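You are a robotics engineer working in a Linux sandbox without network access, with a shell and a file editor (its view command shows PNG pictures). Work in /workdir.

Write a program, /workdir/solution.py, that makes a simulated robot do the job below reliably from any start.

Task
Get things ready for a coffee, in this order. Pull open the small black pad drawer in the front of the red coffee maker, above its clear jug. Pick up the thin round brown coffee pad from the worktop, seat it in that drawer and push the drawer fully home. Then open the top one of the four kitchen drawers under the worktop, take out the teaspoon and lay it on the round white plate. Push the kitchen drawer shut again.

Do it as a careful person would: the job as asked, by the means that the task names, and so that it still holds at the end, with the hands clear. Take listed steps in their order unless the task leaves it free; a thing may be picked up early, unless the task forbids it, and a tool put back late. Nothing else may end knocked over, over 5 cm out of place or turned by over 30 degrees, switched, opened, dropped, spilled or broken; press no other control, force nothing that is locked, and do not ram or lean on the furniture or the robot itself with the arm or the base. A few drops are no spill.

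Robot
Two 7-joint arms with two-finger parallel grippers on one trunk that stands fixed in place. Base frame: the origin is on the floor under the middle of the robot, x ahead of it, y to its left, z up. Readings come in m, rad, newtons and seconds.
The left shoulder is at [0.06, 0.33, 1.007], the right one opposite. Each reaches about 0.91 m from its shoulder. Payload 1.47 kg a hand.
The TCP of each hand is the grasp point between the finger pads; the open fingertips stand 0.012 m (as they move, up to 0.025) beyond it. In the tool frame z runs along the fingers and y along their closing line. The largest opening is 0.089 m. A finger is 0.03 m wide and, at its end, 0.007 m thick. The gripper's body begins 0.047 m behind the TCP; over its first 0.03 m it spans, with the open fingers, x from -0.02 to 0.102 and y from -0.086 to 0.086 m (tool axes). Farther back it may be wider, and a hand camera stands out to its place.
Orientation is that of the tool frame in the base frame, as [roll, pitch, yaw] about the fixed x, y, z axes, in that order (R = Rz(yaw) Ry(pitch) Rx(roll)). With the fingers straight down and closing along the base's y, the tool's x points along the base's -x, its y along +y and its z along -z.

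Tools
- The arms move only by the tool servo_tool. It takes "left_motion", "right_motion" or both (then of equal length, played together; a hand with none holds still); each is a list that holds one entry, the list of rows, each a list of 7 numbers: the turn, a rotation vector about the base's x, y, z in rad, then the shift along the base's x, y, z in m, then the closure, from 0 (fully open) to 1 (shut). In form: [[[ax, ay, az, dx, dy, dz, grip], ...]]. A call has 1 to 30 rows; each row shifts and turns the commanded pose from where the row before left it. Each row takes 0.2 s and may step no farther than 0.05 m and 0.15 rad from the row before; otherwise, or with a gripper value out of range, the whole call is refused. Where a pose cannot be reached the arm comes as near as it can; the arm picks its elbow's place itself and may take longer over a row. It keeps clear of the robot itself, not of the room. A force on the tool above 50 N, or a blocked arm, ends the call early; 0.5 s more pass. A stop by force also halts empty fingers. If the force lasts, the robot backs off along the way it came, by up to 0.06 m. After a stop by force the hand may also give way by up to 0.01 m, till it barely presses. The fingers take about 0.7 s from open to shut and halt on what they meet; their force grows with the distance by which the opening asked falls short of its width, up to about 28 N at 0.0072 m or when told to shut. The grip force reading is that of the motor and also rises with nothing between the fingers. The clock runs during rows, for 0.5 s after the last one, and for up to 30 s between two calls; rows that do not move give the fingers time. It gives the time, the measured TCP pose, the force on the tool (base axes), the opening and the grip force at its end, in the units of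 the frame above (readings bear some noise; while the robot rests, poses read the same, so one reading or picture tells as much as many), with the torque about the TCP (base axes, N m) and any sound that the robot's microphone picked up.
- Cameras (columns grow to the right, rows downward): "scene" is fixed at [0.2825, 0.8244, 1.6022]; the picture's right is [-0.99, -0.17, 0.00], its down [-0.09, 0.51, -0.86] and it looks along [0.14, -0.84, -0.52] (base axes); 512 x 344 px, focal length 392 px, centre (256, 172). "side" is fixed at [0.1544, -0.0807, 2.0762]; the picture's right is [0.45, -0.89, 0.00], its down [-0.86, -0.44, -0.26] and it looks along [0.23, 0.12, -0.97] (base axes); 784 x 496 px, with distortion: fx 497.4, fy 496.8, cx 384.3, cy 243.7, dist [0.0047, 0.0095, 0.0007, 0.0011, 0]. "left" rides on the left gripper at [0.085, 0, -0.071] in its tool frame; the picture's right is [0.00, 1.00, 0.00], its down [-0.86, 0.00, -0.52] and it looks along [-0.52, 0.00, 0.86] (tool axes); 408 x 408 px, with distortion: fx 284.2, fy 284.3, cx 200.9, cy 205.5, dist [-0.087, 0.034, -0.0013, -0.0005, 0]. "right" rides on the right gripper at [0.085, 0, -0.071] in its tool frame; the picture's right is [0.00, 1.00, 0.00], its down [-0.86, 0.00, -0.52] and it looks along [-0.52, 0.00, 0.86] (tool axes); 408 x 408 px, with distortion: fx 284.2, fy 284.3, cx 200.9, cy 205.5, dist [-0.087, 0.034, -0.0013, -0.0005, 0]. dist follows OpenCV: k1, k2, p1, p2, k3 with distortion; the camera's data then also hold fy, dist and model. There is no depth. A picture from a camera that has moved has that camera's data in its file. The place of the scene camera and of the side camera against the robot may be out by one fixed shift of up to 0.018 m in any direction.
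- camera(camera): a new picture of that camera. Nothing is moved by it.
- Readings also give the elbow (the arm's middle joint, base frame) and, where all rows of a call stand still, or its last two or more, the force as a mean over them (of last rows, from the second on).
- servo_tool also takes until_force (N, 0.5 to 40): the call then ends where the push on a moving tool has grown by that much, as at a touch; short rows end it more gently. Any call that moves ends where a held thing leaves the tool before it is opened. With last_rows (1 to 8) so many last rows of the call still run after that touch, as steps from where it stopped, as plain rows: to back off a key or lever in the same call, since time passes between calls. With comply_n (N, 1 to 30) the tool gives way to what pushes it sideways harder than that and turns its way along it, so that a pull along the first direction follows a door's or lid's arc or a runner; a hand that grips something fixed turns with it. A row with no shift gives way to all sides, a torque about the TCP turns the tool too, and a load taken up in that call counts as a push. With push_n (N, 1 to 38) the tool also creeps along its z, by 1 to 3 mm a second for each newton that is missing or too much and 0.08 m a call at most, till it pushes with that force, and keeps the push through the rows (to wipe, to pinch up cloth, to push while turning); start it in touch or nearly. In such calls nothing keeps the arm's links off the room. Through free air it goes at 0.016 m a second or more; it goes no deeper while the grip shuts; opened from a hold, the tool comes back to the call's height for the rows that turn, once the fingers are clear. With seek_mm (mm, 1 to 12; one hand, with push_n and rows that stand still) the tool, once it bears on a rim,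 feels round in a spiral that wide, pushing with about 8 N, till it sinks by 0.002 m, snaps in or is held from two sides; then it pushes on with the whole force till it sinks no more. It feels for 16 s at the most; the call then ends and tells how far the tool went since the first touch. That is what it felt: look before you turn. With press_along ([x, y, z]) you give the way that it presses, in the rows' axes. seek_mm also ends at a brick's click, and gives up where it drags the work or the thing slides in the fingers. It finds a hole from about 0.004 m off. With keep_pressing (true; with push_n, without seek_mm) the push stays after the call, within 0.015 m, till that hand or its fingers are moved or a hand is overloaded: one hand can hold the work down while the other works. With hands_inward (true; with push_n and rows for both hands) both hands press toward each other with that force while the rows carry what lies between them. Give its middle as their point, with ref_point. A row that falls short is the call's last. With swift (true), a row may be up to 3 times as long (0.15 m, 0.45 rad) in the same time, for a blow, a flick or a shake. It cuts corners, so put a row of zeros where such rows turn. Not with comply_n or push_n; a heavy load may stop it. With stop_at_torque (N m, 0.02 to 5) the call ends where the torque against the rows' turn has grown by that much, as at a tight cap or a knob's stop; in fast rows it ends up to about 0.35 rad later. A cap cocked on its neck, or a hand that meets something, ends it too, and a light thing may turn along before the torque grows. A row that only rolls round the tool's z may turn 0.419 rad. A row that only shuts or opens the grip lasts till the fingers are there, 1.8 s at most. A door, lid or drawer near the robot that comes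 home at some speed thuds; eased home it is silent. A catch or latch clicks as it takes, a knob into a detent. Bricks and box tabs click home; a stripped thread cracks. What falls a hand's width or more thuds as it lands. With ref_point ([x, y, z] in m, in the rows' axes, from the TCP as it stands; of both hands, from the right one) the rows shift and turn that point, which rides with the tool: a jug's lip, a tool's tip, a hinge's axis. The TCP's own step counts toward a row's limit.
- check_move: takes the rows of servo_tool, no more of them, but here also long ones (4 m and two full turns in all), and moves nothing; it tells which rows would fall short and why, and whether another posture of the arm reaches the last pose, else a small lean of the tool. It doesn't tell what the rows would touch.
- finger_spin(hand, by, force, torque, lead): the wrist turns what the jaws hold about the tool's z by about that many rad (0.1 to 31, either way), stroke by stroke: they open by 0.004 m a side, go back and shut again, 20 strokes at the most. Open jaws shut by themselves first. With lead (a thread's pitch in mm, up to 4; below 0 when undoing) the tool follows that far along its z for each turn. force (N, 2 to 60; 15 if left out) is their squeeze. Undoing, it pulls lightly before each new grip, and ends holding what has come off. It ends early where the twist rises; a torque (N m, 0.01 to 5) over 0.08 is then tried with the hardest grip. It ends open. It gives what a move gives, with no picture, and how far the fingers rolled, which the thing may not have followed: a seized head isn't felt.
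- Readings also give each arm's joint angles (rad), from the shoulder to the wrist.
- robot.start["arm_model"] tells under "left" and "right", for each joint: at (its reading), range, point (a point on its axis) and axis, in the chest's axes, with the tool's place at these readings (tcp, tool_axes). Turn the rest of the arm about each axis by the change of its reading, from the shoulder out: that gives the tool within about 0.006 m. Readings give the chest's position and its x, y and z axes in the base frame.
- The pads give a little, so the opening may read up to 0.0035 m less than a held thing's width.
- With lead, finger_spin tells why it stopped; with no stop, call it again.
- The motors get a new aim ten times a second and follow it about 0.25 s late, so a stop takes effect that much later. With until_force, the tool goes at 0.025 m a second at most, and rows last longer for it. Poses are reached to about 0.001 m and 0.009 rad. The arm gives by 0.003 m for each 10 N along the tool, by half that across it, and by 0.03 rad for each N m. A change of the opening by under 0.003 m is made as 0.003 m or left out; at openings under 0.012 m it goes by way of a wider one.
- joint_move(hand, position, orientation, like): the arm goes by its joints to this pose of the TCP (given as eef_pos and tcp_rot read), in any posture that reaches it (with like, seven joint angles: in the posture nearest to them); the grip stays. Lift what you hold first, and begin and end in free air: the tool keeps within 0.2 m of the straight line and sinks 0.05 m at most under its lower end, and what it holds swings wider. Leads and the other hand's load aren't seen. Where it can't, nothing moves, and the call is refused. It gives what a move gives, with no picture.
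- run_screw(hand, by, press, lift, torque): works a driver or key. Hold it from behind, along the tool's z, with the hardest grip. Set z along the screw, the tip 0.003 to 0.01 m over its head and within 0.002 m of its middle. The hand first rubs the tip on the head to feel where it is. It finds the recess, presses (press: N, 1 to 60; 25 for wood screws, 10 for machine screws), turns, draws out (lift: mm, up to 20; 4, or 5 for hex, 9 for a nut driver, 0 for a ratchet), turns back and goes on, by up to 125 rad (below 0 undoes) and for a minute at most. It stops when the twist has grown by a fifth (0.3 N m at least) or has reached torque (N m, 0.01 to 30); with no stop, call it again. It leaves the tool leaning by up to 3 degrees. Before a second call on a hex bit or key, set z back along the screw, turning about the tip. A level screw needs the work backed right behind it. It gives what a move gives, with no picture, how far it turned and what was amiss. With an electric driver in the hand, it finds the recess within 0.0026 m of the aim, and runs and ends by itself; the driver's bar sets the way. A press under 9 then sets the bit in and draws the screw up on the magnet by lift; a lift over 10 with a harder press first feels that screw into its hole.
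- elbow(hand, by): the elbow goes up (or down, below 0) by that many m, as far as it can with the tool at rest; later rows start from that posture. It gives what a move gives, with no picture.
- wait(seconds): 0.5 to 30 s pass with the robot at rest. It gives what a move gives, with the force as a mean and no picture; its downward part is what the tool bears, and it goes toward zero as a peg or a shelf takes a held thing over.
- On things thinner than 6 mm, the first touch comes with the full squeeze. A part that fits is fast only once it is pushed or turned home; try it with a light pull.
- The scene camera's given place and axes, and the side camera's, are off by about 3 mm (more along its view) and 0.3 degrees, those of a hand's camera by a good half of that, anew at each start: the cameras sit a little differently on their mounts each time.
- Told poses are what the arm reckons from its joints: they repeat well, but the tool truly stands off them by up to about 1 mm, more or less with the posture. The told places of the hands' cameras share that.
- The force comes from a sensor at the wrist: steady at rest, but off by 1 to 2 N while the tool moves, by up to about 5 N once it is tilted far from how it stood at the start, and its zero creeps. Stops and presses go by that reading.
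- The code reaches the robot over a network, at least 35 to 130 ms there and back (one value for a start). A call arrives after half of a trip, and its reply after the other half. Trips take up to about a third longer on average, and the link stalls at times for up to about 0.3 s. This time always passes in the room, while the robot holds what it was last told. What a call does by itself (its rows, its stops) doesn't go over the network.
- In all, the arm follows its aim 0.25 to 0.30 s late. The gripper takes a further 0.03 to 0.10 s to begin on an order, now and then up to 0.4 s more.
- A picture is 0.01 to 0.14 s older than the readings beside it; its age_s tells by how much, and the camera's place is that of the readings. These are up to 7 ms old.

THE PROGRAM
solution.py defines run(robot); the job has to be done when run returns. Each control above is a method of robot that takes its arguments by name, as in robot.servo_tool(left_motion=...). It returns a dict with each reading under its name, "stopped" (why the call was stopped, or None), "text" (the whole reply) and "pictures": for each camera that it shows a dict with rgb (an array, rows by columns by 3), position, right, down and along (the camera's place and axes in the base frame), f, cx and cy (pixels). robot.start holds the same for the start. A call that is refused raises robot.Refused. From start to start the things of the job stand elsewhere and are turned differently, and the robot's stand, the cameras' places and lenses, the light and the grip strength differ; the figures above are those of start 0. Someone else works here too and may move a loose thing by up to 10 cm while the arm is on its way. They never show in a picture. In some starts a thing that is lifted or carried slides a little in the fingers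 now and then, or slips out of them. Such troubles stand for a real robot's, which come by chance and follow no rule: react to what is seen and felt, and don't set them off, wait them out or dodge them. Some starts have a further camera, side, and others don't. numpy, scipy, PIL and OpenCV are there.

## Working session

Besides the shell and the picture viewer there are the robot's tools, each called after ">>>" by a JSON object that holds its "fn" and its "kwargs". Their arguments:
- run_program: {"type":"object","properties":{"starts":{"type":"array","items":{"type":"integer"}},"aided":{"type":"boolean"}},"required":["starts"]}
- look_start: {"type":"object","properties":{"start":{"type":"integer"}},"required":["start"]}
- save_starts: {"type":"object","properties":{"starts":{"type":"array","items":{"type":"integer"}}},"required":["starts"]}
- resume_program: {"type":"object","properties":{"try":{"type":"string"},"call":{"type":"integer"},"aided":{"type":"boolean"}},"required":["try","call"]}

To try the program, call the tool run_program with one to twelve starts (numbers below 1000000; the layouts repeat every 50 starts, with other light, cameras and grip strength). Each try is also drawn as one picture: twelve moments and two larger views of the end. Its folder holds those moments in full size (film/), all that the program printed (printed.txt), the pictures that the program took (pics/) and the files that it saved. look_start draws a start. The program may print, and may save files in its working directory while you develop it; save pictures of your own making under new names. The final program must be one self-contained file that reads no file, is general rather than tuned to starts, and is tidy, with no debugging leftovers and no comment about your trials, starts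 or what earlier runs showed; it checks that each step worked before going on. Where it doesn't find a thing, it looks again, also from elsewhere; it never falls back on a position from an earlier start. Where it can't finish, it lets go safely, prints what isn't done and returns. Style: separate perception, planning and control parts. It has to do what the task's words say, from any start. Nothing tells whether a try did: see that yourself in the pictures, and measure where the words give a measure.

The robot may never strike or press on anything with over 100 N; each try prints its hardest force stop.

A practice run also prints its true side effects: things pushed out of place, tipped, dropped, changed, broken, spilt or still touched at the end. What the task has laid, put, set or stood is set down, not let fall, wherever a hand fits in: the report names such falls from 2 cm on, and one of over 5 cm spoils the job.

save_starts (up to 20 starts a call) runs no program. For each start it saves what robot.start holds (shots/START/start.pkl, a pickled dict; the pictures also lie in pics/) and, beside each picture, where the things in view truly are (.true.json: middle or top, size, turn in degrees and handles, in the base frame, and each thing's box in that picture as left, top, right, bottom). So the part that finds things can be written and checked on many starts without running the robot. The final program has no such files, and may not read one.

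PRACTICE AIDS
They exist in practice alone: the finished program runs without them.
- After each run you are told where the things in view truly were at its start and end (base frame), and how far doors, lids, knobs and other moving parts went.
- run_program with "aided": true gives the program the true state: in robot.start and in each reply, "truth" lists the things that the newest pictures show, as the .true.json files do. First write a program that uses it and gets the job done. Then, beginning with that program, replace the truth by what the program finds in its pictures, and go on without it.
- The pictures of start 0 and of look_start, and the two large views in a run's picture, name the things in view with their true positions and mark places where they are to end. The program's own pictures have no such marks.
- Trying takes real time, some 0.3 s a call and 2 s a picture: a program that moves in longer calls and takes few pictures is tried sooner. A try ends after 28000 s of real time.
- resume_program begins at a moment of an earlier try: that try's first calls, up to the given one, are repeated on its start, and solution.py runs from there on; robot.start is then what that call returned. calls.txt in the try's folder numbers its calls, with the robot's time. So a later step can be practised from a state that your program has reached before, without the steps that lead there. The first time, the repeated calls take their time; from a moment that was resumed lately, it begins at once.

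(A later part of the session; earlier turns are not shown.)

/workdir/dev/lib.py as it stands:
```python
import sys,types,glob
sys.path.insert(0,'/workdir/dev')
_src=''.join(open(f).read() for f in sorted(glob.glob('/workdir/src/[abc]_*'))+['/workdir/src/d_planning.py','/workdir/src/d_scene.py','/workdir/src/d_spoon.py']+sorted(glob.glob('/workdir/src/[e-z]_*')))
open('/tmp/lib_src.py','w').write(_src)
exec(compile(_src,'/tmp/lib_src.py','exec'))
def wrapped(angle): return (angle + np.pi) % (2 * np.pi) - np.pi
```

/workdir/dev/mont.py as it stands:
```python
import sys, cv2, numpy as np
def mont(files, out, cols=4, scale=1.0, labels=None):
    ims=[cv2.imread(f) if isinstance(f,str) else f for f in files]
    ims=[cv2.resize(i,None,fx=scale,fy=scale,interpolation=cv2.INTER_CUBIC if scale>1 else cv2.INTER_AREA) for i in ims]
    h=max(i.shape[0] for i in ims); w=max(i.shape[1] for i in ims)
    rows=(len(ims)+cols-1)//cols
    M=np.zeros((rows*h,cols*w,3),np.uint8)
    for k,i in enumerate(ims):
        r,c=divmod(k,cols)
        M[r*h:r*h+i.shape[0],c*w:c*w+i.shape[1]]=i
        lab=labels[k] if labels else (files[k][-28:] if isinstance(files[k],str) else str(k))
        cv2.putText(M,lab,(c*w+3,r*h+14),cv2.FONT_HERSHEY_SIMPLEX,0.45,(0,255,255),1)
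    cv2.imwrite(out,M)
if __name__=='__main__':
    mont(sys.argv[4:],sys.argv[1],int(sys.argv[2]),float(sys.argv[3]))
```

```bash
cd /workdir; cat src/c_perception.py
```

```text
# ======================================================================================
# Perception: finding things in pictures
# ======================================================================================

class View:
    """A picture with the geometry of its camera. A hand's camera has part of it hidden by that hand."""

    def __init__(self, picture, tool=None, width=None):
        self.colour = np.log(picture["rgb"].astype(np.float32) + 6)
        self.eye = np.array(picture["position"], float)
        self.axes = np.array([picture["right"], picture["down"], picture["along"]], float)
        self.focal = np.array([picture["f"], picture.get("fy", picture["f"])], float)
        self.centre = np.array([picture["cx"], picture["cy"]], float)
        self.distortion = np.array(picture.get("dist", np.zeros(5)), float)
        self.open = np.zeros(self.colour.shape[:2], np.uint8)
        self.open[2:-2, 2:-2] = 1
        if tool is not None:
            for part in hand_in_view(width):
                self.paint(self.open, tool.carry(part), 0)

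    def project(self, points):
        local = (points - self.eye) @ self.axes.T
        x, y = np.moveaxis(local[..., :2] / np.maximum(local[..., 2:], 1e-3), -1, 0)
        k1, k2, p1, p2, k3 = self.distortion
        square = np.minimum(x * x + y * y, 2.0)
        scale = 1 + square * (k1 + square * (k2 + square * k3)) + 2 * np.clip(p1 * y + p2 * x, -0.1, 0.1)
        return np.stack([x * scale + p2 * square, y * scale + p1 * square], -1) * self.focal + self.centre

    def on_level(self, pixels, height):
        """The points at that height which the pixels show."""
        matrix = np.array([[self.focal[0], 0, self.centre[0]], [0, self.focal[1], self.centre[1]], [0, 0, 1]])
        flat = cv2.undistortPoints(np.reshape(pixels, (-1, 1, 2)).astype(float), matrix, self.distortion)[:, 0]
        rays = np.column_stack([flat, np.ones(len(flat))]) @ self.axes
        return self.eye + rays * (height - self.eye[2]) / np.minimum(rays[:, 2:], -1e-3)

    def paint(self, mask, points, value):
        """Fill what the convex body with these corners covers."""
        corners = np.round(16 * np.clip(self.project(points), -20000, 20000)).astype(np.int32)
        cv2.fillConvexPoly(mask, cv2.convexHull(corners), value, shift=4)

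    def within(self, points):
        """The same view, but with only that in sight which the convex body with these corners covers."""
        part, covered = copy(self), np.zeros_like(self.open)
        self.paint(covered, points, 1)
        part.open = self.open * covered
        return part

    def read(self, image, points):
        """An image's values where the points appear, and whether they are in sight."""
        pixels = np.clip(self.project(points), -9, 9999).astype(np.float32).reshape(-1, points.shape[-2], 2)
        values = cv2.remap(image.astype(np.float32, copy=False), pixels, None, cv2.INTER_LINEAR,
                           borderMode=cv2.BORDER_REPLICATE)
        seen = cv2.remap(self.open, pixels, None, cv2.INTER_NEAREST) > 0
        return values.reshape(points.shape[:-1] + image.shape[2:]), seen.reshape(points.shape[:-1])

    @property
    def brightness(self):
        return self.colour.mean(axis=2)

    @property
    def warmth(self):
        return self.colour[..., 0] - self.colour[..., 2]

    @property
    def redness(self):
        return self.colour[..., 0] - self.colour[..., 1]


def grid(frame, xs, ys):
    """Points of a frame's level plane; rows go along x, columns along y."""
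    return frame.to_base(np.stack(np.meshgrid(xs, ys, [0.0], indexing="ij"), -1)[:, :, 0])


def blur(image, spread):
    return cv2.GaussianBlur(np.asarray(image, np.float32), (0, 0), spread)


def sum_under(image, weights):
    return cv2.filter2D(image.astype(np.float32), -1, weights, borderType=cv2.BORDER_CONSTANT)


def mean_under(image, weights):
    return sum_under(image, weights / weights.sum())


def likeness(first, second, heights):
    """For each height, how alike two views look round every third pixel if what it shows lies at that height."""
    pixels = np.stack(np.meshgrid(*map(np.arange, first.open.shape[::-1])), -1)
    rays = first.on_level(pixels, first.eye[2] - 1).reshape(*first.open.shape, 3) - first.eye
    one, two = (blur(view.brightness, 0.7) - blur(view.brightness, 2.0) for view in (first, second))
    one, two = (np.clip(detail / np.sqrt(blur(detail ** 2, 2.0) + 1e-5), -2, 2) for detail in (one, two))
    layers = []
    for height in heights:
        other, seen = second.read(two, first.eye + rays * (first.eye[2] - height))
        alike = blur(one * other, 4.0) / np.sqrt(blur(one ** 2, 4.0) * blur(other ** 2, 4.0) + 1e-3)
        layers.append((alike * seen * first.open)[::3, ::3])
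    return np.array(layers)


def near_edge(points):
    """The frame on the straight line at which level points begin, seen from the robot."""
    places, edges = np.arange(STAND_FRONT, 1.2, 0.004), []
    for heading in rad(np.arange(-90, 90.1, 0.5)):
        before = np.searchsorted(np.sort(points @ towards(heading)), places)
        step = before[10:] - 3 * before[:-10]
        edges.append((step.max(), places[step.argmax()], heading))
    _, distance, heading = max(edges)
    return Frame(distance * towards(heading) + points[0, 2] * UP, heading)


def find_worktop(pairs):
    """The worktop's front edge, or None, from pairs of views that were taken a short way apart.

    Its speckles look alike in both views only when they are taken to lie at the right height."""
    heights = np.arange(0.7, 1.1, 0.005)
    volumes = [likeness(first, second, heights) for first, second in pairs]
    support = sum(np.maximum(volume - 0.4, 0).sum(axis=(1, 2)) for volume in volumes)
    level = np.argmax(support)
    peak = np.maximum(support - 0.6 * support[level], 0) * (np.abs(heights - heights[level]) < 0.02)
    height, points = np.average(heights, weights=peak), []
    for (first, _), volume in zip(pairs, volumes):
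        level_here = (volume[level] > 0.5) & (np.abs(volume.argmax(0) - level) <= 2)
        level_here = ndimage.binary_opening(level_here, np.ones((5, 5)))
        if level_here.any():
            points.extend(first.on_level(3 * np.argwhere(level_here)[:, ::-1], height))
    return near_edge(np.array(points)) if len(points) >= 500 else None


def climb(score, steps):
    """The offsets, each of about the size of its step, at which the score is highest; and that score."""
    simplex = np.vstack([np.zeros(len(steps)), np.diag(steps)])
    best = optimize.minimize(lambda offsets: -score(offsets), simplex[0], method="Nelder-Mead",
                             options=dict(initial_simplex=simplex, xatol=1e-4, fatol=1e-5))
    return best.x, -best.fun


def across(view, line):
    """Unit vectors that cross a line (second last axis) squarely as the view shows it."""
    vectors = np.cross(np.gradient(line, axis=-2), line - view.eye)
    return vectors / np.linalg.norm(vectors, axis=-1, keepdims=True)


def refine_edge(views, kitchen):
    """Move the worktop's edge to where its grey face meets the cream of the units below."""
    views = [view for view in views if kitchen.to_local(view.eye)[0] < -0.08]
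    if not views:
        return kitchen
    images = [blur(view.warmth + 0.3 * view.brightness, 0.8) for view in views]
    kitchen = kitchen.moved((0, np.mean([kitchen.to_local(view.eye)[1] for view in views]), 0))
    line = np.linspace((0, -0.7, -WORKTOP_THICKNESS), (0, 0.7, -WORKTOP_THICKNESS), 140)

    def frame(inward, swing):
        return Frame(kitchen.to_base((inward, 0, 0)), kitchen.heading + swing)

    def score(offsets):
        points, total = frame(*offsets).to_base(line), 0.0
        for view, image in zip(views, images):
            step = across(view, points) * np.linalg.norm(points - view.eye, axis=1, keepdims=True) * 1.5 / view.focal[0]
            (under, over), seen = view.read(image, np.array([points + step, points - step]))
            total += np.sum(np.clip(under - over, -0.25, 0.25) * seen.all(0))
        return total

    kitchen = frame(*max(product(np.arange(-0.02, 0.03, 0.002), rad(np.arange(-2, 2.1, 0.4))), key=score))
    return frame(*climb(score, (0.001, 0.002))[0])


def handle_contrast(view, image, lines):
    """How much darker and greyer than their surroundings handles with these middle lines are."""
    offsets = BAR_RADIUS * across(view, lines)
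    probes = np.array([lines + share * offsets for share in (-1.5, -0.6, 0.6, 1.5)])
    (left, inner_left, inner_right, right), seen = view.read(image, probes)
    contrast = np.clip(left - inner_left, -0.4, 0.4) + np.clip(right - inner_right, -0.4, 0.4)
    return np.mean((contrast - 0.5 * np.minimum(np.abs(left - right), 0.8)) * seen.all(0), axis=-1)


def handle_images(views):
    return [blur(view.brightness + view.warmth, 0.6) for view in views]


def find_handle(views, kitchen):
    """The top one of the four handles that stand in a column under the worktop, or None."""
    places = np.array([(x, y, -BAR_DEPTH) for x in (-0.008, -0.004, 0, 0.004) for y in np.arange(-1.0, 1.0, 0.004)])
    column = HANDLE_LINE - DRAWER_PITCH * np.arange(4)[:, None, None] * UP
    lines = kitchen.to_base(places[:, None, None] + column)
    score = np.max([handle_contrast(view, image, lines).mean(1).reshape(4, -1).max(0)
                    for view, image in zip(views, handle_images(views))], axis=0)
    return kitchen.moved((0, places[score.argmax(), 1], -BAR_DEPTH)) if score.max() > 0.11 else None


def refine_handle(views, handle):
    """The handle's place from near views, or None if they do not show it there."""
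    images = handle_images(views)

    def score(offsets):
        lines = handle.to_base(HANDLE_LINE + np.asarray(offsets)[..., None, :])
        return sum(handle_contrast(view, image, lines) for view, image in zip(views, images))

    trials = np.array(list(product(np.arange(-0.016, 0.0161, 0.002), repeat=3)))
    handle = handle.moved(trials[score(trials).argmax()])
    offsets, best = climb(score, (0.001, 0.001, 0.001))
    return handle.moved(offsets) if best > 0.1 * len(views) else None


def find_drawer(views, handle):
    """The handle's place somewhere along the drawer's runner, or None."""
    outs = np.arange(0, DRAWER_TRAVEL, 0.003)
    lines = handle.to_base(HANDLE_LINE - outs[:, None, None] * (1, 0, 0))
    score = sum(handle_contrast(view, image, lines) for view, image in zip(views, handle_images(views)))
    return refine_handle(views, handle.moved((-outs[score.argmax()], 0, 0)))


def outline(view, corners):
    """Points along the outline that a convex body shows, and steps of one pixel outward from them."""
    pixels = view.project(corners).astype(np.float32)
    hull = cv2.convexHull(pixels, returnPoints=False)[:, 0]
    hull = np.append(hull, hull[0])
    way = np.append(0, np.cumsum(np.linalg.norm(np.diff(pixels[hull], axis=0), axis=1)))
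    places = np.linspace(0, way[-1], int(np.clip(way[-1] / 5, 24, 200)))
    points = np.column_stack([np.interp(places, way, coordinate) for coordinate in corners[hull].T])
    steps = across(view, points) * ((points - view.eye) @ view.axes[2] / view.focal[0])[:, None]
    return points, steps * np.sign(np.sum(steps * (points - corners.mean(0))))


def fit_outline(views, images, bodies, frame, freedom, spreads):
    """Move a frame till the outlines of its convex bodies lie where the images fall from 1 to 0.

    freedom holds the rows of (x, y, z, heading) along which it may move; spreads are the
    blurs in pixels, from coarse to fine. Also gives the share of the outline that is borne out."""
    def moved(offsets):
        change = np.asarray(offsets) @ freedom
        return Frame(frame.to_base(change[:3]), frame.heading + change[3])

    def falls(offsets):
        there, found = moved(offsets), []
        for view, image, probe in zip(views, blurred, probes):
            (inside, outside), seen = view.read(image, there.to_base(probe))
            found.append((inside - outside)[seen.all(0)])
        return np.concatenate(found)

    for spread in spreads:
        blurred, probes = [blur(image, spread) for image in images], []
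        for view in views:
            points, steps = map(np.vstack, zip(*(outline(view, frame.to_base(body)) for body in bodies)))
            probes.append(frame.to_local(np.array([points - 1.5 * spread * steps, points + 1.5 * spread * steps])))
        best, _ = climb(lambda offsets: np.clip(falls(offsets), -0.2, 1).sum(), np.full(len(freedom), 0.002 * spread))
        frame = moved(best)
    return frame, falls(np.zeros(len(freedom)))


FREE = np.diag([1.0, 1.0, 1.0, 6.0])
STANDING, SLIDING = FREE[[0, 1, 3]], FREE[:2]


def red_image(view):
    red, green = np.exp(view.colour[..., 0]), np.exp(view.colour[..., 1] + np.median(view.redness))
    plain = view.redness - np.median(view.redness) > 0.9
    return np.clip((red - green) / (np.median((red - green)[plain]) if plain.sum() > 50 else 100), 0, 1.2)


def find_maker(views, kitchen):
    """The coffee maker: the place on the worktop where its build covers red in all views. Or None."""
    places = grid(kitchen, np.arange(0.06, 0.5, 0.015), np.arange(-1.0, 1.0, 0.015)).reshape(-1, 3)
    inside = np.vstack([0.75 * body[::3] + 0.25 * body.mean(0) for body in MAKER_BODIES])
    images, fits = [red_image(view) for view in views], []
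    for heading in kitchen.heading + rad([0, -20, 20, -40, 40]):
        points = places[:, None] + inside @ turn("z", heading).T
        sights = (view.read(image > 0.5, points) for view, image in zip(views, images))
        cover = sum(np.mean((red - 0.5) * seen, axis=1) for red, seen in sights)
        if cover.max() > 0.2:
            rough = Frame(places[cover.argmax()], heading)
            fits.append(fit_outline(views, images, MAKER_BODIES, rough, STANDING, (6, 3)))
    return max(fits, key=lambda fit: fit[1].sum())[0] if fits else None


def refine_maker(views, maker):
    """The coffee maker's place from near views, or None if they do not show it there."""
    maker, found = fit_outline(views, [red_image(view) for view in views], MAKER_BODIES, maker, FREE, (10, 5, 2, 1))
    return maker if np.sum(found > 0.3) > 50 * len(views) and np.mean(found > 0.3) > 0.3 else None


def dark_image(view):
    light = np.exp(view.colour.max(axis=2) - np.median(view.brightness))
    return np.clip(1.7 - 2.2 * light, 0, 1) * (red_image(view) < 0.2)


def find_basket(view, maker):
    """The frame of the black pad drawer, somewhere along its runner, or None."""
    dark, free = dark_image(view), view.open.copy()
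    view.paint(free, maker.to_base(MAKER_BODIES[1]), 0)
    evidence = (np.maximum(dark, brown_image(view)) - 0.6) * free
    fits = []
    for out in np.arange(0, BASKET_TRAVEL + 0.005, 0.002):
        covered = np.zeros_like(free)
        for body in BASKET_BODIES:
            view.paint(covered, maker.moved((-out, 0, 0)).to_base(body), 1)
        fits.append((np.sum(evidence * covered), np.sum(free * covered), out))
    score, area, out = max(fits)
    if score < 0.05 * area or area < 300:
        return None
    basket = maker.moved((-out, 0, 0))
    return basket if out < 0.06 else fit_outline([view], [dark], BASKET_BODIES, basket, SLIDING, (2, 1))[0]


def find_disc(view, image, radius, frame, spans):
    """The middle of the circle in the frame's level round which the image falls most, and by how much.

    spans are the ranges of x and y to search. Rim that is out of sight counts against a circle."""
    step = min(0.003, radius / 20)
    points = grid(frame, *(np.arange(low - radius, high + radius, step) for low, high in spans))
    values, seen = view.read(image, points)
    seen = ndimage.binary_erosion(seen, iterations=2)
    slopes = -4 * np.array(np.gradient(blur(values, 1.0))) * seen
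    slopes /= np.maximum(1, np.hypot(*slopes))
    half = 1 + int(radius / step)
    offsets = np.mgrid[-half:half + 1, -half:half + 1]
    lengths = np.maximum(np.hypot(*offsets), 1)
    ring = np.maximum(0, 1.5 - np.abs(lengths - radius / step))
    ring /= ring.sum()
    fall = sum(sum_under(slope, ring * offset / lengths) for slope, offset in zip(slopes, offsets))
    fall /= 0.3 + 0.7 * sum_under(seen, ring)
    return points[np.unravel_index(fall.argmax(), fall.shape)], fall.max()


def brown_image(view):
    warmth, redness, brightness = (blur(image, 0.7) - np.median(image)
                                   for image in (view.warmth, view.redness, view.brightness))
    return (np.clip(warmth / 0.4, 0, 1) * np.clip(redness / 0.04 - 1, 0, 1) * np.clip((0.42 - redness) / 0.08, 0, 1)
            * np.clip((warmth - 1.4 * redness) / 0.04, 0, 1) * (brightness > -1.25))


def find_pad(view, support, spans, least):
    """The point under the middle of the pad that lies on the level of the support, or None."""
    image = brown_image(view)
    middle, fall = find_disc(view, image, PAD_RADIUS, support.moved((0, 0, PAD_THICKNESS / 2)), spans)
    if fall < least:
        return None
    rough = Frame(middle - PAD_THICKNESS / 2 * UP, 0.0)
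    return fit_outline([view], [image], [PAD_BODY], rough, SLIDING, (2, 1))[0].origin


def in_sight(view, points, screens):
    seen = view.read(view.open, points)[1]
    for screen in screens:
        seen &= ~screen.hides(view.eye, points, 0.004)
    return seen


FINE = 0.0012  # the mesh of the grids in which edges are looked for


def edge_field(view, points, seen):
    """The edges in a grid that are sharper than its grain, as complex numbers.

    Their size is up to 1, and their angle twice that of the slope, so that both sides of a line agree."""
    nearest = tuple(ndimage.distance_transform_edt(~seen, return_distances=False, return_indices=True))
    values = view.read(blur(view.brightness, 0.5), points)[0][nearest]
    slopes = np.dot(np.stack(np.gradient(values - blur(values, 2.0)), -1), (1, 1j))
    grain = 0.025 + 0.002 * cv2.medianBlur(np.clip(1000 * np.abs(slopes), 0, 255).astype(np.uint8)[nearest], 51)
    return seen * slopes ** 2 / (np.abs(slopes) ** 2 + grain ** 2)


def find_rims(view, worktop, pad, screens):
    """Points on the rims of whatever stands near the pad: long sharp edges other than its own."""
    points = grid(Frame(pad + 0.02 * UP, worktop.heading), *2 * [np.arange(-0.12, 0.12, FINE)])
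    itself = view.read(view.within(pad + PAD_BODY * (1.05, 1.05, 1)).open, points)[0] > 0
    seen = in_sight(view, points, screens) & ~itself & (worktop.to_local(points)[..., 0] > 0.015)
    edges = edge_field(view, points, ndimage.binary_erosion(seen, iterations=2))
    aligned = np.abs(ndimage.gaussian_filter(edges, 3)) > 0.2
    lines, _ = ndimage.label(aligned & (np.abs(edges) > 0.45), np.ones((3, 3)))
    apart = np.linalg.norm((points - pad)[..., :2], axis=-1) > PAD_RADIUS + 0.015
    return points[(lines > 0) & np.isin(lines, lines[apart])]


def white_image(view):
    return np.min(view.colour - np.median(view.colour, axis=(0, 1)), axis=2) / 0.4


def find_plate(view, worktop, spans, least):
    """The point on the worktop under the middle of the white plate, or None."""
    image = white_image(view)
    middle, fall = find_disc(view, image, PLATE_RADIUS, worktop.moved((0, 0, PLATE_RIM)), spans)
    if fall < least:
        return None
    rough = Frame(middle - PLATE_RIM * UP, 0.0)
    return fit_outline([view], [image], [PLATE_BODY], rough, SLIDING, (2, 1))[0].origin


def spoon_outline():
    """Points all round the spoon's edge."""
    side = SPOON * (1, -1, 1)
    corners = np.vstack([SPOON, side[-2::-1]])
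    way = np.append(0, np.cumsum(np.linalg.norm(np.diff(corners, axis=0), axis=1)))
    return np.column_stack([np.interp(np.arange(0, way[-1], 0.0025), way, coordinate) for coordinate in corners.T])


def match_spoon(view, support, spans, screens):
    """The best score and frame for a spoon: edges along its handle and all over its bowl, but none round it."""
    points = grid(support.moved((0, 0, 0.007)), *(np.arange(low, high, FINE) for low, high in spans))
    seen = ndimage.binary_erosion(in_sight(view, points, screens), iterations=2)
    if seen.sum() < 400:
        return None
    edges = edge_field(view, points, seen)
    sharp = np.abs(edges) - np.median(np.abs(edges[seen])) * seen
    matches = []
    for heading in rad(np.arange(0, 360, 4)):
        x, y = np.tensordot(turn("z", -heading)[:2, :2], FINE * np.mgrid[-82:83, -82:83], 1)
        beyond = np.maximum(np.abs(y) - np.interp(x, SPOON[:, 0], SPOON[:, 1]), np.abs(x) - SPOON[-1, 0])
        lengthwise = -(edges * np.exp(-2j * heading)).real
        handle = mean_under(lengthwise, (beyond < 0.0015) & (x < 0.022))
        left, right = (mean_under(sharp, (beyond < 0.0015) & (x > 0.026) & (side * y > 0.004)) for side in (1, -1))
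        beside = mean_under(sharp, (beyond > 0.005) & (beyond < 0.012))
        onward = np.maximum(*(mean_under(lengthwise, (np.abs(y) < 0.004) & (np.abs(x - end) < 0.01))
                              for end in (-0.087, 0.087)))
        scores = (0.3 * handle + 0.15 * (left + right) + 0.8 * np.min([handle, left, right], axis=0)
                  - 0.7 * beside - 0.4 * np.maximum(onward, 0))
        middle = points[np.unravel_index(scores.argmax(), scores.shape)]
        matches.append((scores.max(), Frame(middle - 0.007 * UP, support.heading + heading)))
    return max(matches, key=lambda match: match[0])


def fit_spoon(view, spoon, screens):
    """Move the spoon a little, till its outline lies along edges."""
    line = spoon_outline()
    points = spoon.to_base(line)
    steps = across(view, points) * ((points - view.eye) @ view.axes[2] / view.focal[0])[:, None]
    seen, image = in_sight(view, points, screens), blur(view.brightness, 0.7)

    def score(offsets):
        offsets = np.asarray(offsets)[..., None, :]
        there = spoon.to_base(line + offsets * (1, 1, 0) + offsets[..., 2:] * np.cross(UP, line) / 0.06)
        (one, two), _ = view.read(image, np.array([there - steps, there + steps]))
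        return np.sum(np.minimum(np.abs(one - two) / 0.2, 1) * seen, axis=-1) / max(seen.sum(), 1)

    trials = np.array(list(product(np.arange(-4, 5) * 0.0015, np.arange(-5, 6) * 0.0008, np.arange(-4, 5) * 0.001)))
    first = trials[np.argmax(score(trials) - 8 * np.linalg.norm(trials, axis=1))]
    x, y, swing = first + climb(lambda offsets: score(first + offsets), np.full(3, 0.0005))[0]
    return Frame(spoon.to_base((x, y, 0)), spoon.heading + swing / 0.06)


def find_spoon(views, support, spans, screens, least):
    """The frame of the spoon that lies on the level of the support, from the best of the views; or None."""
    matches = [(match, view) for view in views if (match := match_spoon(view, support, spans, screens))]
    (score, spoon), view = max(matches, key=lambda entry: entry[0][0], default=((0, None), None))
    return fit_spoon(view, spoon, screens) if score >= least else None
```

```bash
cd /workdir; cat src/d_planning.py src/d_spoon.py
```

```text
# ======================================================================================
# Planning: postures and paths that are in reach and keep clear
# ======================================================================================

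class Chain:
    """Kinematics of one arm, for many postures at once."""

    def __init__(self, start, hand):
        model = start["arm_model"][hand]
        chest, axes = np.array(start["chest position"]), np.array(start["chest axes"])
        self.rest = np.array(model["at"])
        self.points = np.array(model["point"]) @ axes + chest
        self.axes = np.array(model["axis"]) @ axes
        self.axes /= np.linalg.norm(self.axes, axis=1, keepdims=True)
        self.tool = Pose(np.array(model["tcp"]) @ axes + chest, (np.array(model["tool_axes"]) @ axes).T)
        self.shoulder = self.points[0]
        self.skew = np.cross(np.eye(3)[None], self.axes[:, None])
        self.low, self.high = np.array(model["range"]).T
        self.high[3], self.low[5], self.high[5] = 2.85, -1.25, 2.7  # folded further, the arm meets itself

    def forward(self, postures):
        """Tool poses, and the points and axes of the joints."""
        angles = (postures - self.rest)[..., None, None]
        turns = np.eye(3) + np.sin(angles) * self.skew + (1 - np.cos(angles)) * (self.skew @ self.skew)
        rotation, shift = np.broadcast_to(np.eye(3), turns.shape[:-3] + (3, 3)), 0.0
        points, axes = [], []
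        for joint in range(7):
            points.append(rotation @ self.points[joint] + shift)
            axes.append(rotation @ self.axes[joint])
            rotation = rotation @ turns[..., joint, :, :]
            shift = points[-1] - rotation @ self.points[joint]
        tool = Pose(rotation @ self.tool.position + shift, rotation @ self.tool.axes)
        return tool, np.stack(points, -2), np.stack(axes, -2)

    def solve(self, goals, postures, rounds):
        """Move the joints by the least amount towards the goals, as the arm's own servo does."""
        for done in range(rounds + 1):
            tool, points, axes = self.forward(postures)
            twist = Rotation.from_matrix(goals.axes @ tool.axes.swapaxes(-1, -2)).as_rotvec()
            error = np.concatenate([goals.position - tool.position, 0.3 * twist], -1)
            if done == rounds:
                return postures, np.linalg.norm(error, axis=-1)
            jacobian = np.concatenate([np.cross(axes, tool.position[:, None] - points), 0.3 * axes], -1)
            gram = jacobian.swapaxes(-1, -2) @ jacobian + 1e-4 * np.eye(6)
            step = (jacobian @ np.linalg.solve(gram, error[..., None]))[..., 0]
            step *= np.minimum(1, 0.4 / (np.abs(step).max(-1, keepdims=True) + 1e-9))
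            postures = np.clip(postures + step, self.low, self.high)

    def seeds(self, target, count, generator):
        """Assorted postures with the elbow high that face the target."""
        seeds = generator.normal([0, -0.1, 0, 1.7, 0, 1.2, 0], [0.6, 0.4, 0.7, 0.4, 0.8, 0.6, 0], (count, 7))
        seeds[:, 0] += bearing(target - self.shoulder) * np.sign(self.axes[0, 2])
        seeds[:, 6] = np.linspace(-2.6, 2.6, count)
        return np.clip(seeds, self.low, self.high)

    def balls(self, postures, width):
        """Middles and radii of balls that cover the hand and the moving links."""
        tool, points, _ = self.forward(postures)
        hand = hand_balls(width)
        shoulder, elbow, wrist = points[..., 0, :], points[..., 3, :], points[..., 5, :]
        links = [wrist, 0.75 * wrist + 0.25 * elbow, 0.5 * (wrist + elbow), 0.25 * wrist + 0.75 * elbow,
                 elbow, 0.7 * elbow + 0.3 * shoulder]
        return (np.concatenate([tool.carry(hand[:, :3]), np.stack(links, -2)], -2),
                np.concatenate([hand[:, 3], [0.085, 0.075, 0.08, 0.09, 0.10, 0.085]]))

    def column(self, radius):
        return Box(Frame(self.shoulder, 0.0), (-radius, -radius, -0.27), (radius, radius, radius - 0.01))


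@dataclass
class Option:
    """One way to do a step: tool poses to pass in straight lines, and what speaks against it."""
    hand: str
    poses: list
    width: float
    penalty: float = 0.0
    notes: dict = field(default_factory=dict)


class Planner:
    """Ranks options, and finds joint routes to their first poses."""
    SEEDS = 9
    COMFORT = 0.03
    LINKS = 6  # the last balls are those of the links, the others the hand's

    def __init__(self, start):
        self.chains = {hand: Chain(start, hand) for hand in HANDS}
        self.generator = np.random.default_rng(0)
        self.parked = {}

    def clearances(self, hand, postures, width, boxes, joints):
        """Free distance of each ball of the arm from the boxes, the stand and the other arm."""
        middles, radii = self.chains[hand].balls(postures, width)
        other = other_than(hand)
        free = distances(middles, [*boxes, *STAND, self.chains[hand].column(0.06), self.chains[other].column(0.095)])
        others, sizes = self.chains[other].balls(joints[other], FULL_OPENING)
        for middle, size in zip(others, sizes):
            if size > 0.03:
                free = np.minimum(free, np.linalg.norm(middles - middle, axis=-1) - size - 0.02)
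        free = np.minimum(free, np.linalg.norm(middles - others[:-self.LINKS].mean(0), axis=-1) - 0.13)
        return free - radii

    def paths(self, options, posture):
        """The ways in which one hand's arm passes smoothly through options: their numbers, and the postures."""
        chain = self.chains[options[0].hand]
        seeds = np.vstack([posture, chain.seeds(options[0].poses[0].position, self.SEEDS, self.generator)])
        which = np.repeat(np.arange(len(options)), len(seeds))
        positions = np.array([[pose.position for pose in option.poses] for option in options])
        axes = np.array([[pose.axes for pose in option.poses] for option in options])
        postures, error = chain.solve(Pose(positions[which, 0], axes[which, 0]), np.tile(seeds, (len(options), 1)), 30)
        which, path = which[error < 5e-4], postures[error < 5e-4, None]
        for leg in range(positions.shape[1] - 1):
            shifts = positions[:, leg + 1] - positions[:, leg]
            twists = Rotation.from_matrix(axes[:, leg + 1] @ axes[:, leg].swapaxes(-1, -2)).as_rotvec()
            steps = 1 + int(np.max([np.linalg.norm(shifts, axis=1) / 0.025, np.linalg.norm(twists, axis=1) / 0.1]))
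            for share in np.linspace(0, 1, steps + 1)[1:]:
                if not len(which):
                    break
                goals = Pose((positions[:, leg] + share * shifts)[which],
                             (Rotation.from_rotvec(share * twists).as_matrix() @ axes[:, leg])[which])
                postures, error = chain.solve(goals, path[:, -1], 3)
                smooth = (error < 1e-3) & (np.abs(postures - path[:, -1]).max(1) < 0.35)
                which, path = which[smooth], np.concatenate([path, postures[:, None]], 1)[smooth]
        return which, path

    def rate(self, options, boxes, joints):
        """(cost, option, first posture) for every workable posture of one hand's options."""
        hand, chain = options[0].hand, self.chains[options[0].hand]
        which, path = self.paths(options, joints[hand])
        if not len(which):
            return []
        slack = np.minimum(path - chain.low, chain.high - path).min(1)
        free = self.clearances(hand, path, options[0].width, boxes, joints).min(1)
        travel = np.abs(path[:, 0] - joints[hand]) @ [1, 1, 0.7, 0.7, 0.4, 0.4, 0.25]
        tightness = np.square(np.maximum(0, 1 - free / self.COMFORT))
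        cost = (3.0 * tightness[:, :-self.LINKS].max(1) + 3.0 * tightness[:, -self.LINKS:].sum(1)
                + 3.0 * np.square(np.maximum(0, 1 - slack / 0.4)).sum(1)
                + 3.0 * np.square(np.maximum(0, 1 - path[:, :, 3].min(1) / 0.9))
                + 0.25 * travel + 0.2 * np.abs(path[:, :, 2]).max(1))
        workable = (slack.min(1) > 0.08) & (free.min(1) > 0.002) & (path[:, :, 3].min(1) > 0.45)
        return [(cost[i] + options[which[i]].penalty, options[which[i]], path[i, 0]) for i in np.flatnonzero(workable)]

    def route(self, hand, goal, width, boxes, joints, roundabout=False):
        """Postures that lead to the goal posture on a clear way, or None."""
        chain, start = self.chains[hand], joints[hand]
        wanted = np.minimum(self.clearances(hand, np.array([start, goal]), width, boxes, joints).min(0) - 0.005, 0.035)

        def clear(starts, goals):
            shares = np.linspace(0, 1, 25)[:, None, None]
            free = self.clearances(hand, starts + shares * (goals - starts), width, boxes, joints)
            return (free >= wanted).all(axis=(0, 2))

        if not roundabout and clear(start[None], goal[None])[0]:
            return [goal]
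        for spread in (0.25, 0.5, 0.9)[roundabout:]:
            shares = self.generator.uniform(0, 1, (150, 7))
            vias = start + shares * (goal - start) + self.generator.normal(0, spread, (150, 7))
            vias = np.clip(vias, chain.low + 0.2, chain.high - 0.2)
            vias = vias[clear(start[None], vias)]
            vias = vias[clear(vias, goal[None])]
            if len(vias):
                lengths = np.linalg.norm(vias - start, axis=1) + np.linalg.norm(vias - goal, axis=1)
                return [vias[np.argmin(lengths)], goal]
        return None

    def ranked(self, options, boxes, joints):
        """(option, first posture) for all that works, the best first. An idle arm counts as parked."""
        rated = []
        for hand, count in sorted({(option.hand, len(option.poses)) for option in options}):
            alike = [option for option in options if (option.hand, len(option.poses)) == (hand, count)]
            rated += self.rate(alike, boxes, {**joints, **self.parked, hand: joints[hand]})
        return [entry[1:] for entry in sorted(rated, key=lambda entry: entry[0])]

    def holds(self, sketches, joints, count):
        """The holds of the best sketches that are in reach, each once."""
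        return list(dict.fromkeys(option.notes["hold"] for option, _ in self.ranked(sketches, [], joints)))[:count]


# ======================================================================================
# Planning: getting the teaspoon out of the drawer
# ======================================================================================

SPOON_OPENING = 0.026
CLEAR_HEIGHT = 0.045  # of the fingertips over the worktop, once they are out of the drawer
CARRY_HEIGHT = 0.085  # so that a spoon which sags in the fingers still passes over the plate's rim
LANE = TRAY_HALF_WIDTH - 0.08  # no farther from the drawer's middle does the spoon cross the worktop's edge


def hand_clearance(poses, balls, boxes):
    return (distances(poses.carry(balls[:, :3]), boxes) - balls[:, 3]).min(-1)


def stacked(poses):
    return Pose(np.array([pose.position for pose in poses]), np.array([pose.axes for pose in poses]))


def way_out(scene, pose, balls):
    """Poses from one in the drawer up to the clear height, on the clearest way; or None.

    The hand rises level by level, and between levels may shift across the gap and turn."""
    first = pose.backed(0.016 / -pose.axes[2, 2])
    rise = max(0.001, scene.kitchen.origin[2] + CLEAR_HEIGHT - first.carry(balls[:FINGERTIP_BALLS, :3])[:, 2].min())
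    rises = np.linspace(0, rise, 2 + int(rise / 0.015))
    shifts, turns = np.arange(-44, 13) * 0.005, rad(np.arange(-9, 10) * 10)
    axes = np.array([first.turned(angle).axes for angle in turns])
    effort = 0.012 * np.arange(-6, 7)[:, None] ** 2 + 0.24 * np.arange(-1, 2) ** 2
    boxes, costs = scene.obstacles(), []
    for level in rises:
        if costs:
            before = ndimage.grey_erosion(costs[-1], structure=-effort, mode="constant", cval=np.inf)
        else:
            before = np.where((shifts[:, None] == 0) & (turns == 0), 0.0, np.inf)
        cells = np.nonzero(np.isfinite(before))
        free = hand_clearance(Pose(first.position + level * UP + shifts[cells[0], None] * scene.kitchen.inward,
                                   axes[cells[1]]), balls, boxes)
        before[cells] += np.where(free > TIGHTEST, cramp(free), np.inf)
        if not np.isfinite(before).any():
            return None
        costs.append(before)
    way, cell = [], np.unravel_index(costs[-1].argmin(), costs[-1].shape)
    for index in reversed(range(len(rises))):
        way.append(first.shifted(rises[index] * UP + shifts[cell[0]] * scene.kitchen.inward).turned(turns[cell[1]]))
        below = np.pad(costs[index - 1], ((6, 6), (1, 1)), constant_values=np.inf)
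        steps = below[cell[0]:cell[0] + 13, cell[1]:cell[1] + 3] + effort
        cell = np.add(cell, np.unravel_index(steps.argmin(), effort.shape)) - (6, 1)
    return [pose] + way[::-1]


def rest_of(way, pose):
    """The poses of a rising or falling way that still lie ahead of this pose."""
    sign = np.sign(way[-1].position[2] - way[0].position[2])
    return [ahead for ahead in way[:-1] if sign * (ahead.position[2] - pose.position[2]) > 0.003] + way[-1:]


class Pinch(namedtuple("Pinch", "along lean side roll twist")):
    """A hold on the spoon: so far from its middle, leaning along it and to its side.

    With a twist, the closing fingers first turn the spoon by that much."""

    def held(self, spoon):
        """Where the spoon lies once the fingers have shut on it."""
        return Frame(spoon.to_base((self.along, 0, 0)), spoon.heading + self.twist).moved((-self.along, 0, 0))

    def pose(self, held):
        axes = Rotation.from_rotvec(self.side * held.inward).as_matrix() @ tool_axes(held.heading, self.lean, self.roll)
        ahead = 0.6 * FINGER_HALF_WIDTH * np.cos(self.lean) * np.clip(self.lean / rad(25), -1, 1)
        tips = (self.along + ahead, 0.005 * np.tan(self.side), lowest_corner(axes, SPOON_OPENING))
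        return tips_at(held.to_base(tips), axes, SPOON_OPENING)

    def penalty(self):
        return 30 * abs(self.along + 0.012) + abs(self.lean) + 3 * abs(self.side) + 4 * abs(self.twist)


def pinches_with(leans, sides, twists):
    """All pinches of the spoon's handle with these angles, in degrees."""
    return [Pinch(*values)
            for values in product((-0.012, -0.028, 0.005), rad(leans), rad(sides), rad([0, 180]), rad(twists))]


PLAIN_PINCHES = pinches_with([0, -15, 15, -30, 30], [0], [0])
AWKWARD_PINCHES = pinches_with(range(-40, 41, 10), range(-16, 17, 8), range(-24, 25, 12))


def pinch_sketches(scene, spoon, pinches, least):
    """Pinches that the hand has room for, each with a rough way to the plate to judge the reach by."""
    poses = [pinch.pose(pinch.held(spoon)) for pinch in pinches]
    free = hand_clearance(stacked(poses), hand_balls(SPOON_OPENING), scene.obstacles() + scene.beside(spoon.origin))
    penalties = np.array([pinch.penalty() for pinch in pinches]) + cramp(free)
    options = []
    for index in [index for index in np.argsort(penalties) if free[index] > least][:60]:
        for hand, swing in product(HANDS, rad([-75, 0, 75])):
            laid = pinches[index].pose(Frame(scene.plate, spoon.heading + swing))
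            options.append(Option(hand, [poses[index], poses[index].shifted(0.2 * UP), laid], SPOON_OPENING,
                                  penalties[index], dict(hold=pinches[index])))
    return options


def carrying_options(scene, spoon, pinch):
    """Go in to the pinch and out again, and carry the spoon to the plate, never over the floor."""
    held = pinch.held(spoon)
    hold = pinch.pose(held)
    outline = (held.to_base(SPOON_OUTLINE) - hold.position) @ hold.axes
    balls = hand_balls(SPOON_OPENING)
    if scene.in_drawer(spoon.origin):
        way = way_out(scene, hold, np.vstack([balls, np.column_stack([outline, np.zeros(len(outline))])]))
    else:
        way = [hold.shifted(rise * UP) for rise in (0, 0.025, CLEAR_HEIGHT)]
    if way is None:
        return []
    top, options = way[-1].shifted((CARRY_HEIGHT - CLEAR_HEIGHT) * UP), []
    penalty = pinch.penalty() + cramp(hand_clearance(stacked(way), balls, scene.obstacles()).min())
    x, _, z = scene.handle.to_local(top.position)
    lane = np.clip(scene.handle.to_local(scene.plate)[1], -LANE, LANE)
    crossing = scene.handle.to_base([(-0.04, lane, z), (0.06, lane, z)]) if x < 0 else []
    for hand, swing in product(HANDS, rad(np.arange(-120, 121, 20))):
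        heading = held.heading + hold.gap_to(top)[1][2] + swing
        laid = pinch.pose(Frame(scene.plate, heading))
        stops = [top.position, *crossing, np.append(laid.position[:2], top.position[2])]
        carry = [Pose(stop, top.axes).turned(angle) for stop, angle in zip(stops, np.linspace(0, swing, len(stops)))]
        options.append(Option(hand, way[::-1] + way[1:] + carry + [laid], SPOON_OPENING, penalty + 0.3 * abs(swing),
                              dict(hold=pinch, way=way, carry=carry, heading=heading)))
    return options
```

```bash
cd /workdir; cat dev/data.py; cat dev/build.sh dev/sum.sh; cat dev/hooks2.py; ls runs/043_start47/pics | head -80; cat runs/043_start47/printed.txt
```

```text
import sys,glob,time; sys.path.insert(0,'/workdir/dev')
import numpy as np; np.set_printoptions(linewidth=200,suppress=True)
from lib import *
import truth as TR, pk
from mont import mont
def mkview(p,rd,cam):
    if cam in HANDS: v=View(p,Pose(np.array(rd[cam+'_eef_pos']),Rotation.from_euler('xyz',rd[cam+'_tcp_rot']).as_matrix()),rd[cam+'_width'])
    else: v=View(p)
    v.rgb=p['rgb']; v.cam=cam; v.rd=rd; return v
def startviews(n):
    st=TR.start(n); return {c:mkview(p,st,c) for c,p in st['pictures'].items()}
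def loadv(f):
    p,T,rd=pk.load(f); v=mkview(p,rd,p['camera']); v.T=T; v.f=f; v.saw=p['seen']; v.n=int(f.split('start')[1].split('/')[0]); return v
def files(tag,runs='0[01][0-9]'):
    return sorted(f for f in glob.glob(f'/workdir/runs/{runs}_start*/*_{tag}.pkl') if int(f.split('runs/')[1][:3])>=9)
def truescene(n,T=None):
    T=T or TR.truth(n); d=TR.truth(n)['top cooker side unit drawer']; yaw=bearing(-np.array(d['axis'])); H=Frame(np.array(d['handles'][0]),yaw)
    b=T['coffee maker pad drawer']; my=bearing(-np.array(b['axis']))
    sc=Scene(H.moved((0.002,0,0.114)),Frame(np.array(b['handles'][0]),my).moved((0.073+b['now'],0,-0.185)),H)
    sc.basket_out=b['now']; sc.drawer_out=T['top cooker side unit drawer']['now']; return sc
def bgr(v): return v.rgb[:,:,::-1].copy()
def dots(im,v,pts,col=(0,255,0)):
    for u in v.project(np.asarray(pts,float).reshape(-1,3)):
        if abs(u).max()<2000: cv2.circle(im,(int(round(u[0])),int(round(u[1]))),0,col,-1)
    return im
def grey(a,lo,hi): return cv2.cvtColor(np.clip((a-lo)/(hi-lo)*255,0,255).astype(np.uint8),cv2.COLOR_GRAY2BGR)
def picview(f):
    import json
    p=json.load(open(f[:-4]+'.json')); p['rgb']=cv2.imread(f)[:,:,::-1].copy(); cam=f.split('_')[-1][:-4]
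    if cam in HANDS:
        ax=np.column_stack([p['right'],p['down'],p['along']]); m=np.column_stack([[0,1,0],[-0.857,0,-0.515],[-0.515,0,0.857]])
        R=ax@m.T; v=View(p,Pose(np.array(p['position'])-R@[0.085,0,-0.071],R),0.089)
    else: v=View(p)
    v.rgb=p['rgb']; v.cam=cam; v.f=f; return v
def pics(run): return sorted(glob.glob(f'/workdir/runs/{run}/pics/*.png'),key=lambda f:int(f.split('/')[-1].split('_')[0]))
#!/bin/bash
cd /workdir; python3 - "$@" <<'P'
import sys
parts=['src/'+n+'.py' for n in 'a_geometry b_shapes c_perception d_planning d_scene d_spoon e_control f_scout g_job'.split()]+sys.argv[1:]
open('solution.py','w').write('\n\n\n'.join(open(p).read().strip('\n') for p in parts)+'\n')
P
python3 -m py_compile solution.py
#!/bin/bash
# short account of runs: dev/sum.sh 018
for d in /workdir/runs/$1_start${2:-*}; do echo "== $(basename $d): $(grep -E '^END' $d/log.txt)"; grep -E "  !|NOPLAN|CHECK False|hook|thud|left the|stopped|PLAN .* Pinch|SPOON|JOG" $d/log.txt | uniq -c | cut -c6-${W:-135}; grep -vE "^undone" $d/printed.txt | uniq -c | tail -8 | cut -c1-160; done
# ---- development hooks
import pickle, time, sys, traceback
def wrapped(angle): return (angle + np.pi) % (2 * np.pi) - np.pi
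TRUTH=dict(); COUNT=[0]; JOB=[None]; SAVE=[True]
def log(*a):
    with open('log.txt','a') as f: print(*a,file=f)
def _caller():
    f=sys._getframe(2); names=[]
    while f and len(names)<12:
        names.append(f.f_code.co_name); f=f.f_back
    for n in names:
        if n not in('view','look','confirm','<listcomp>','seek','view_from','places','_w','<lambda>','<genexpr>'): return n.replace('_','')
    return 'x'
def _view(self,camera):
    rep=self.robot.camera(camera=camera); p=rep['pictures'][camera]
    for x in rep.get('truth',[]): TRUTH[x['name']]=x
    COUNT[0]+=1
    v=self.seen(camera,p); q=dict(p); q['rgb']=cv2.imencode('.png',p['rgb'])[1]; name='%02d_%s.pkl'%(COUNT[0],_caller())
    pickle.dump((q,list(TRUTH.values()),{k:v for k,v in self.readings.items() if k not in('pictures','arm_model','text','truth')},camera,[x['name'] for x in rep.get('truth',[])]),open(name,'wb'))
    log('   view',name,camera); return v
Arms.view=_view
def _wrap(cls,name,after):
    f=getattr(cls,name)
    def _w(self,*a,**k):
        try: r=f(self,*a,**k)
        except Trouble as e:
            log('  !',name,e); raise
        try: after(self,r,*a,**k)
        except Exception as e: log('  (hook',name,repr(e),')')
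        return r
    setattr(cls,name,_w)
mm=lambda v: np.round(1000*np.asarray(v,float)).astype(int).tolist()
def _play(self,r,hand,rows,**k):
    l=self.readings; who=sys._getframe(2).f_code.co_name
    fr=sys._getframe(2)
    while fr.f_code.co_name in ("line","_iline","_w"): fr=fr.f_back
    who=fr.f_code.co_name
    if who=='go' and not l['stopped']: return
    snd=[x for x in l.get('text','').split('\n') if any(w in x.lower() for w in('sound','heard','click','thud'))]
    st=l['stopped'] or ''
    log('    ',who,hand[0],'t',l['t'],'p',mm(l[hand+'_eef_pos']),'F',l[hand+'_ft_force'],'w',l[hand+'_width'],'FELT' if 'as much as was asked' in st else st[:110],*snd)
_wrap(Arms,'play',_play)
def _true_maker():
    b=TRUTH['coffee maker pad drawer']; return Frame(np.array(b['handles'][0]),bearing(-np.array(b['axis']))).moved((0.073+b['now'],0,-0.185)),b['now']
def _maker(self,r):
    m,now=_true_maker(); s=self.scene
    log('  MAKER err',mm(m.to_local(s.maker.origin)),round(np.degrees(wrapped(s.maker.heading-m.heading)),1),'out',mm(s.basket_out),'true',mm(now),'pad',None if r is None else mm(s.basket().to_local(r)), 'truepad',mm(m.moved((-now,0,BASKET_FLOOR)).to_local(TRUTH['coffee pad']['centre'])),TRUTH['coffee pad']['tilt'])
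_wrap(Scout,'maker',_maker); _wrap(Scout,'basket',_maker)
_wrap(Scout,'pad',lambda s,r: log('  PAD err',mm(r[0]-TRUTH['coffee pad']['centre']),'at',mm(s.scene.kitchen.to_local(r[0]))))
_wrap(Scout,'pad_ahead',lambda s,r,*a: log('  PADAHEAD err',None if r is None else mm(r-TRUTH['coffee pad']['centre'])))
_wrap(Scout,'plate',lambda s,r: log('  PLATE err',mm(s.scene.plate-TRUTH['plate 2h']['top']),r and mm(r.origin-s.scene.plate)))
_wrap(Scout,'plate_below',lambda s,r,*a: log('  PLATEBELOW err',mm(r-TRUTH['plate 2h']['top']),TRUTH['teaspoon']['tilt']))
def _handle(self,r):
    d=TRUTH['top cooker side unit drawer']; h=Frame(np.array(d['handles'][0]),bearing(-np.array(d['axis']))); s=self.scene
    log('  HANDLE err',mm(h.to_local(s.drawer().origin)),round(np.degrees(wrapped(s.handle.heading-h.heading)),1),'out',mm(s.drawer_out),'true',mm(d['now']),'room',mm(s.drawer_room()))
_wrap(Scout,'handle',_handle); _wrap(Scout,'drawer',_handle)
def spoon_text(sc):
    t=TRUTH['teaspoon']; return f"spoon {mm(sc.handle.to_local(t['centre']))} yaw {round(np.degrees(wrapped(rad(t['yaw'])-sc.handle.heading)))} tilt {t['tilt']}"
def _spoon(self,r,*a):
    t=TRUTH['teaspoon']; T=Frame(np.array(t['centre']),rad(t['yaw']))
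    log('  SPOON err',None if r is None else (mm(T.to_local(r.origin)),round(np.degrees(wrapped(r.heading-T.heading)))),spoon_text(self.scene),'out',mm(self.scene.drawer_out))
_wrap(Scout,'spoon_near',_spoon)
def _begin(self,o,options,*a):
    if o is None: log('  NOPLAN',sys._getframe(2).f_code.co_name,len(options))
    elif o.width==PAD_OPENING: log('  PLAN',o.hand,'pad',round(o.penalty,2))
    elif 'hold' in o.notes: log('  PLAN',o.hand,type(o.notes['hold']).__name__,np.round(o.notes['hold'],3).tolist(),round(float(o.penalty),2),'free',mm(hand_clearance(stacked(o.notes['way']),hand_balls(SPOON_OPENING),self.scene.obstacles()).min()),'cpu',round(time.process_time()-T0[0]))
_wrap(Mover,'begin',_begin)
_wrap(Job,'slide_pad',lambda s,r,pad,goal: log('  SLIDEPAD',mm(s.scene.kitchen.to_local(pad)),mm(goal-pad)))
_find_spoon=find_spoon
def find_spoon(views,support,spans,screens,least):
    m=max([(match_spoon(v,support,spans,screens) or (0,))[0] for v in views]); log('    score',round(float(m),2),'least',least)
    return _find_spoon(views,support,spans,screens,least)
_wrap(Job,'jog_spoon',lambda s,r,shift: log('  JOG',mm(shift),'out',mm(s.scene.drawer_out)))
_achieve=Job.achieve; T0=[0]
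def _a(self,step):
    n=[0]
    def act():
        n[0]+=1; log('STEP',step.words,n[0],'t',self.arms.readings['t']); step.act()
    def check():
        r=step.check(); log('CHECK',r); return r
    return _achieve(self,Step(step.words,act,check,step.attempts))
Job.achieve=_a
_print=print
def run(robot):
    T0[0]=time.process_time(); TRUTH.clear()
    for x in robot.start.get('truth',[]): TRUTH[x['name']]=x
    job=JOB[0]=Job(robot); undone=job.carry_out(); log('END',undone,'cpu',round(time.process_time()-T0[0]))
    print('undone',undone)
000_left.json
000_left.png
000_right.json
000_right.png
000_scene.json
000_scene.png
000_side.json
000_side.png
002_left.json
002_left.png
004_left.json
004_left.png
006_right.json
006_right.png
008_right.json
008_right.png
017_right.json
017_right.png
024_left.json
024_left.png
045_left.json
045_left.png
051_left.json
051_left.png
058_left.json
058_left.png
078_left.json
078_left.png
098_left.json
098_left.png
1001_right.json
1001_right.png
1005_right.json
1005_right.png
1009_right.json
1009_right.png
1013_right.json
1013_right.png
1017_right.json
1017_right.png
1021_right.json
1021_right.png
1023_scene.json
1023_scene.png
1024_side.json
1024_side.png
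1034_right.json
1034_right.png
103_left.json
103_left.png
1041_left.json
1041_left.png
1047_right.json
1047_right.png
1051_right.json
1051_right.png
1054_scene.json
1054_scene.png
1055_side.json
1055_side.png
1061_left.json
1061_left.png
1066_left.json
1066_left.png
1072_right.json
1072_right.png
1076_right.json
1076_right.png
1080_right.json
1080_right.png
1084_right.json
1084_right.png
1088_right.json
1088_right.png
1092_right.json
1092_right.png
1096_right.json
1096_right.png
1099_scene.json
1099_scene.png
Trying to lay the teaspoon on the plate: the plate is nowhere to be seen.
Trying to lay the teaspoon on the plate: the plate is nowhere to be seen.
Trying to lay the teaspoon on the plate: the plate is nowhere to be seen.
Trying to lay the teaspoon on the plate: the plate is nowhere to be seen.
Trying to lay the teaspoon on the plate: the plate is nowhere to be seen.
Trying to lay the teaspoon on the plate: the plate is nowhere to be seen.
Trying to lay the teaspoon on the plate: the plate is nowhere to be seen.
Trying to lay the teaspoon on the plate: the plate is nowhere to be seen.
Trying to lay the teaspoon on the plate: the plate is nowhere to be seen.
Trying to lay the teaspoon on the plate: the plate is nowhere to be seen.
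Trying to lay the teaspoon on the plate: the plate is nowhere to be seen.
Trying to lay the teaspoon on the plate: the plate is nowhere to be seen.
Trying to lay the teaspoon on the plate: the plate is nowhere to be seen.
Trying to lay the teaspoon on the plate: the plate is nowhere to be seen.
Trying to lay the teaspoon on the plate: the plate is nowhere to be seen.
Not done: lay the teaspoon on the plate.
```

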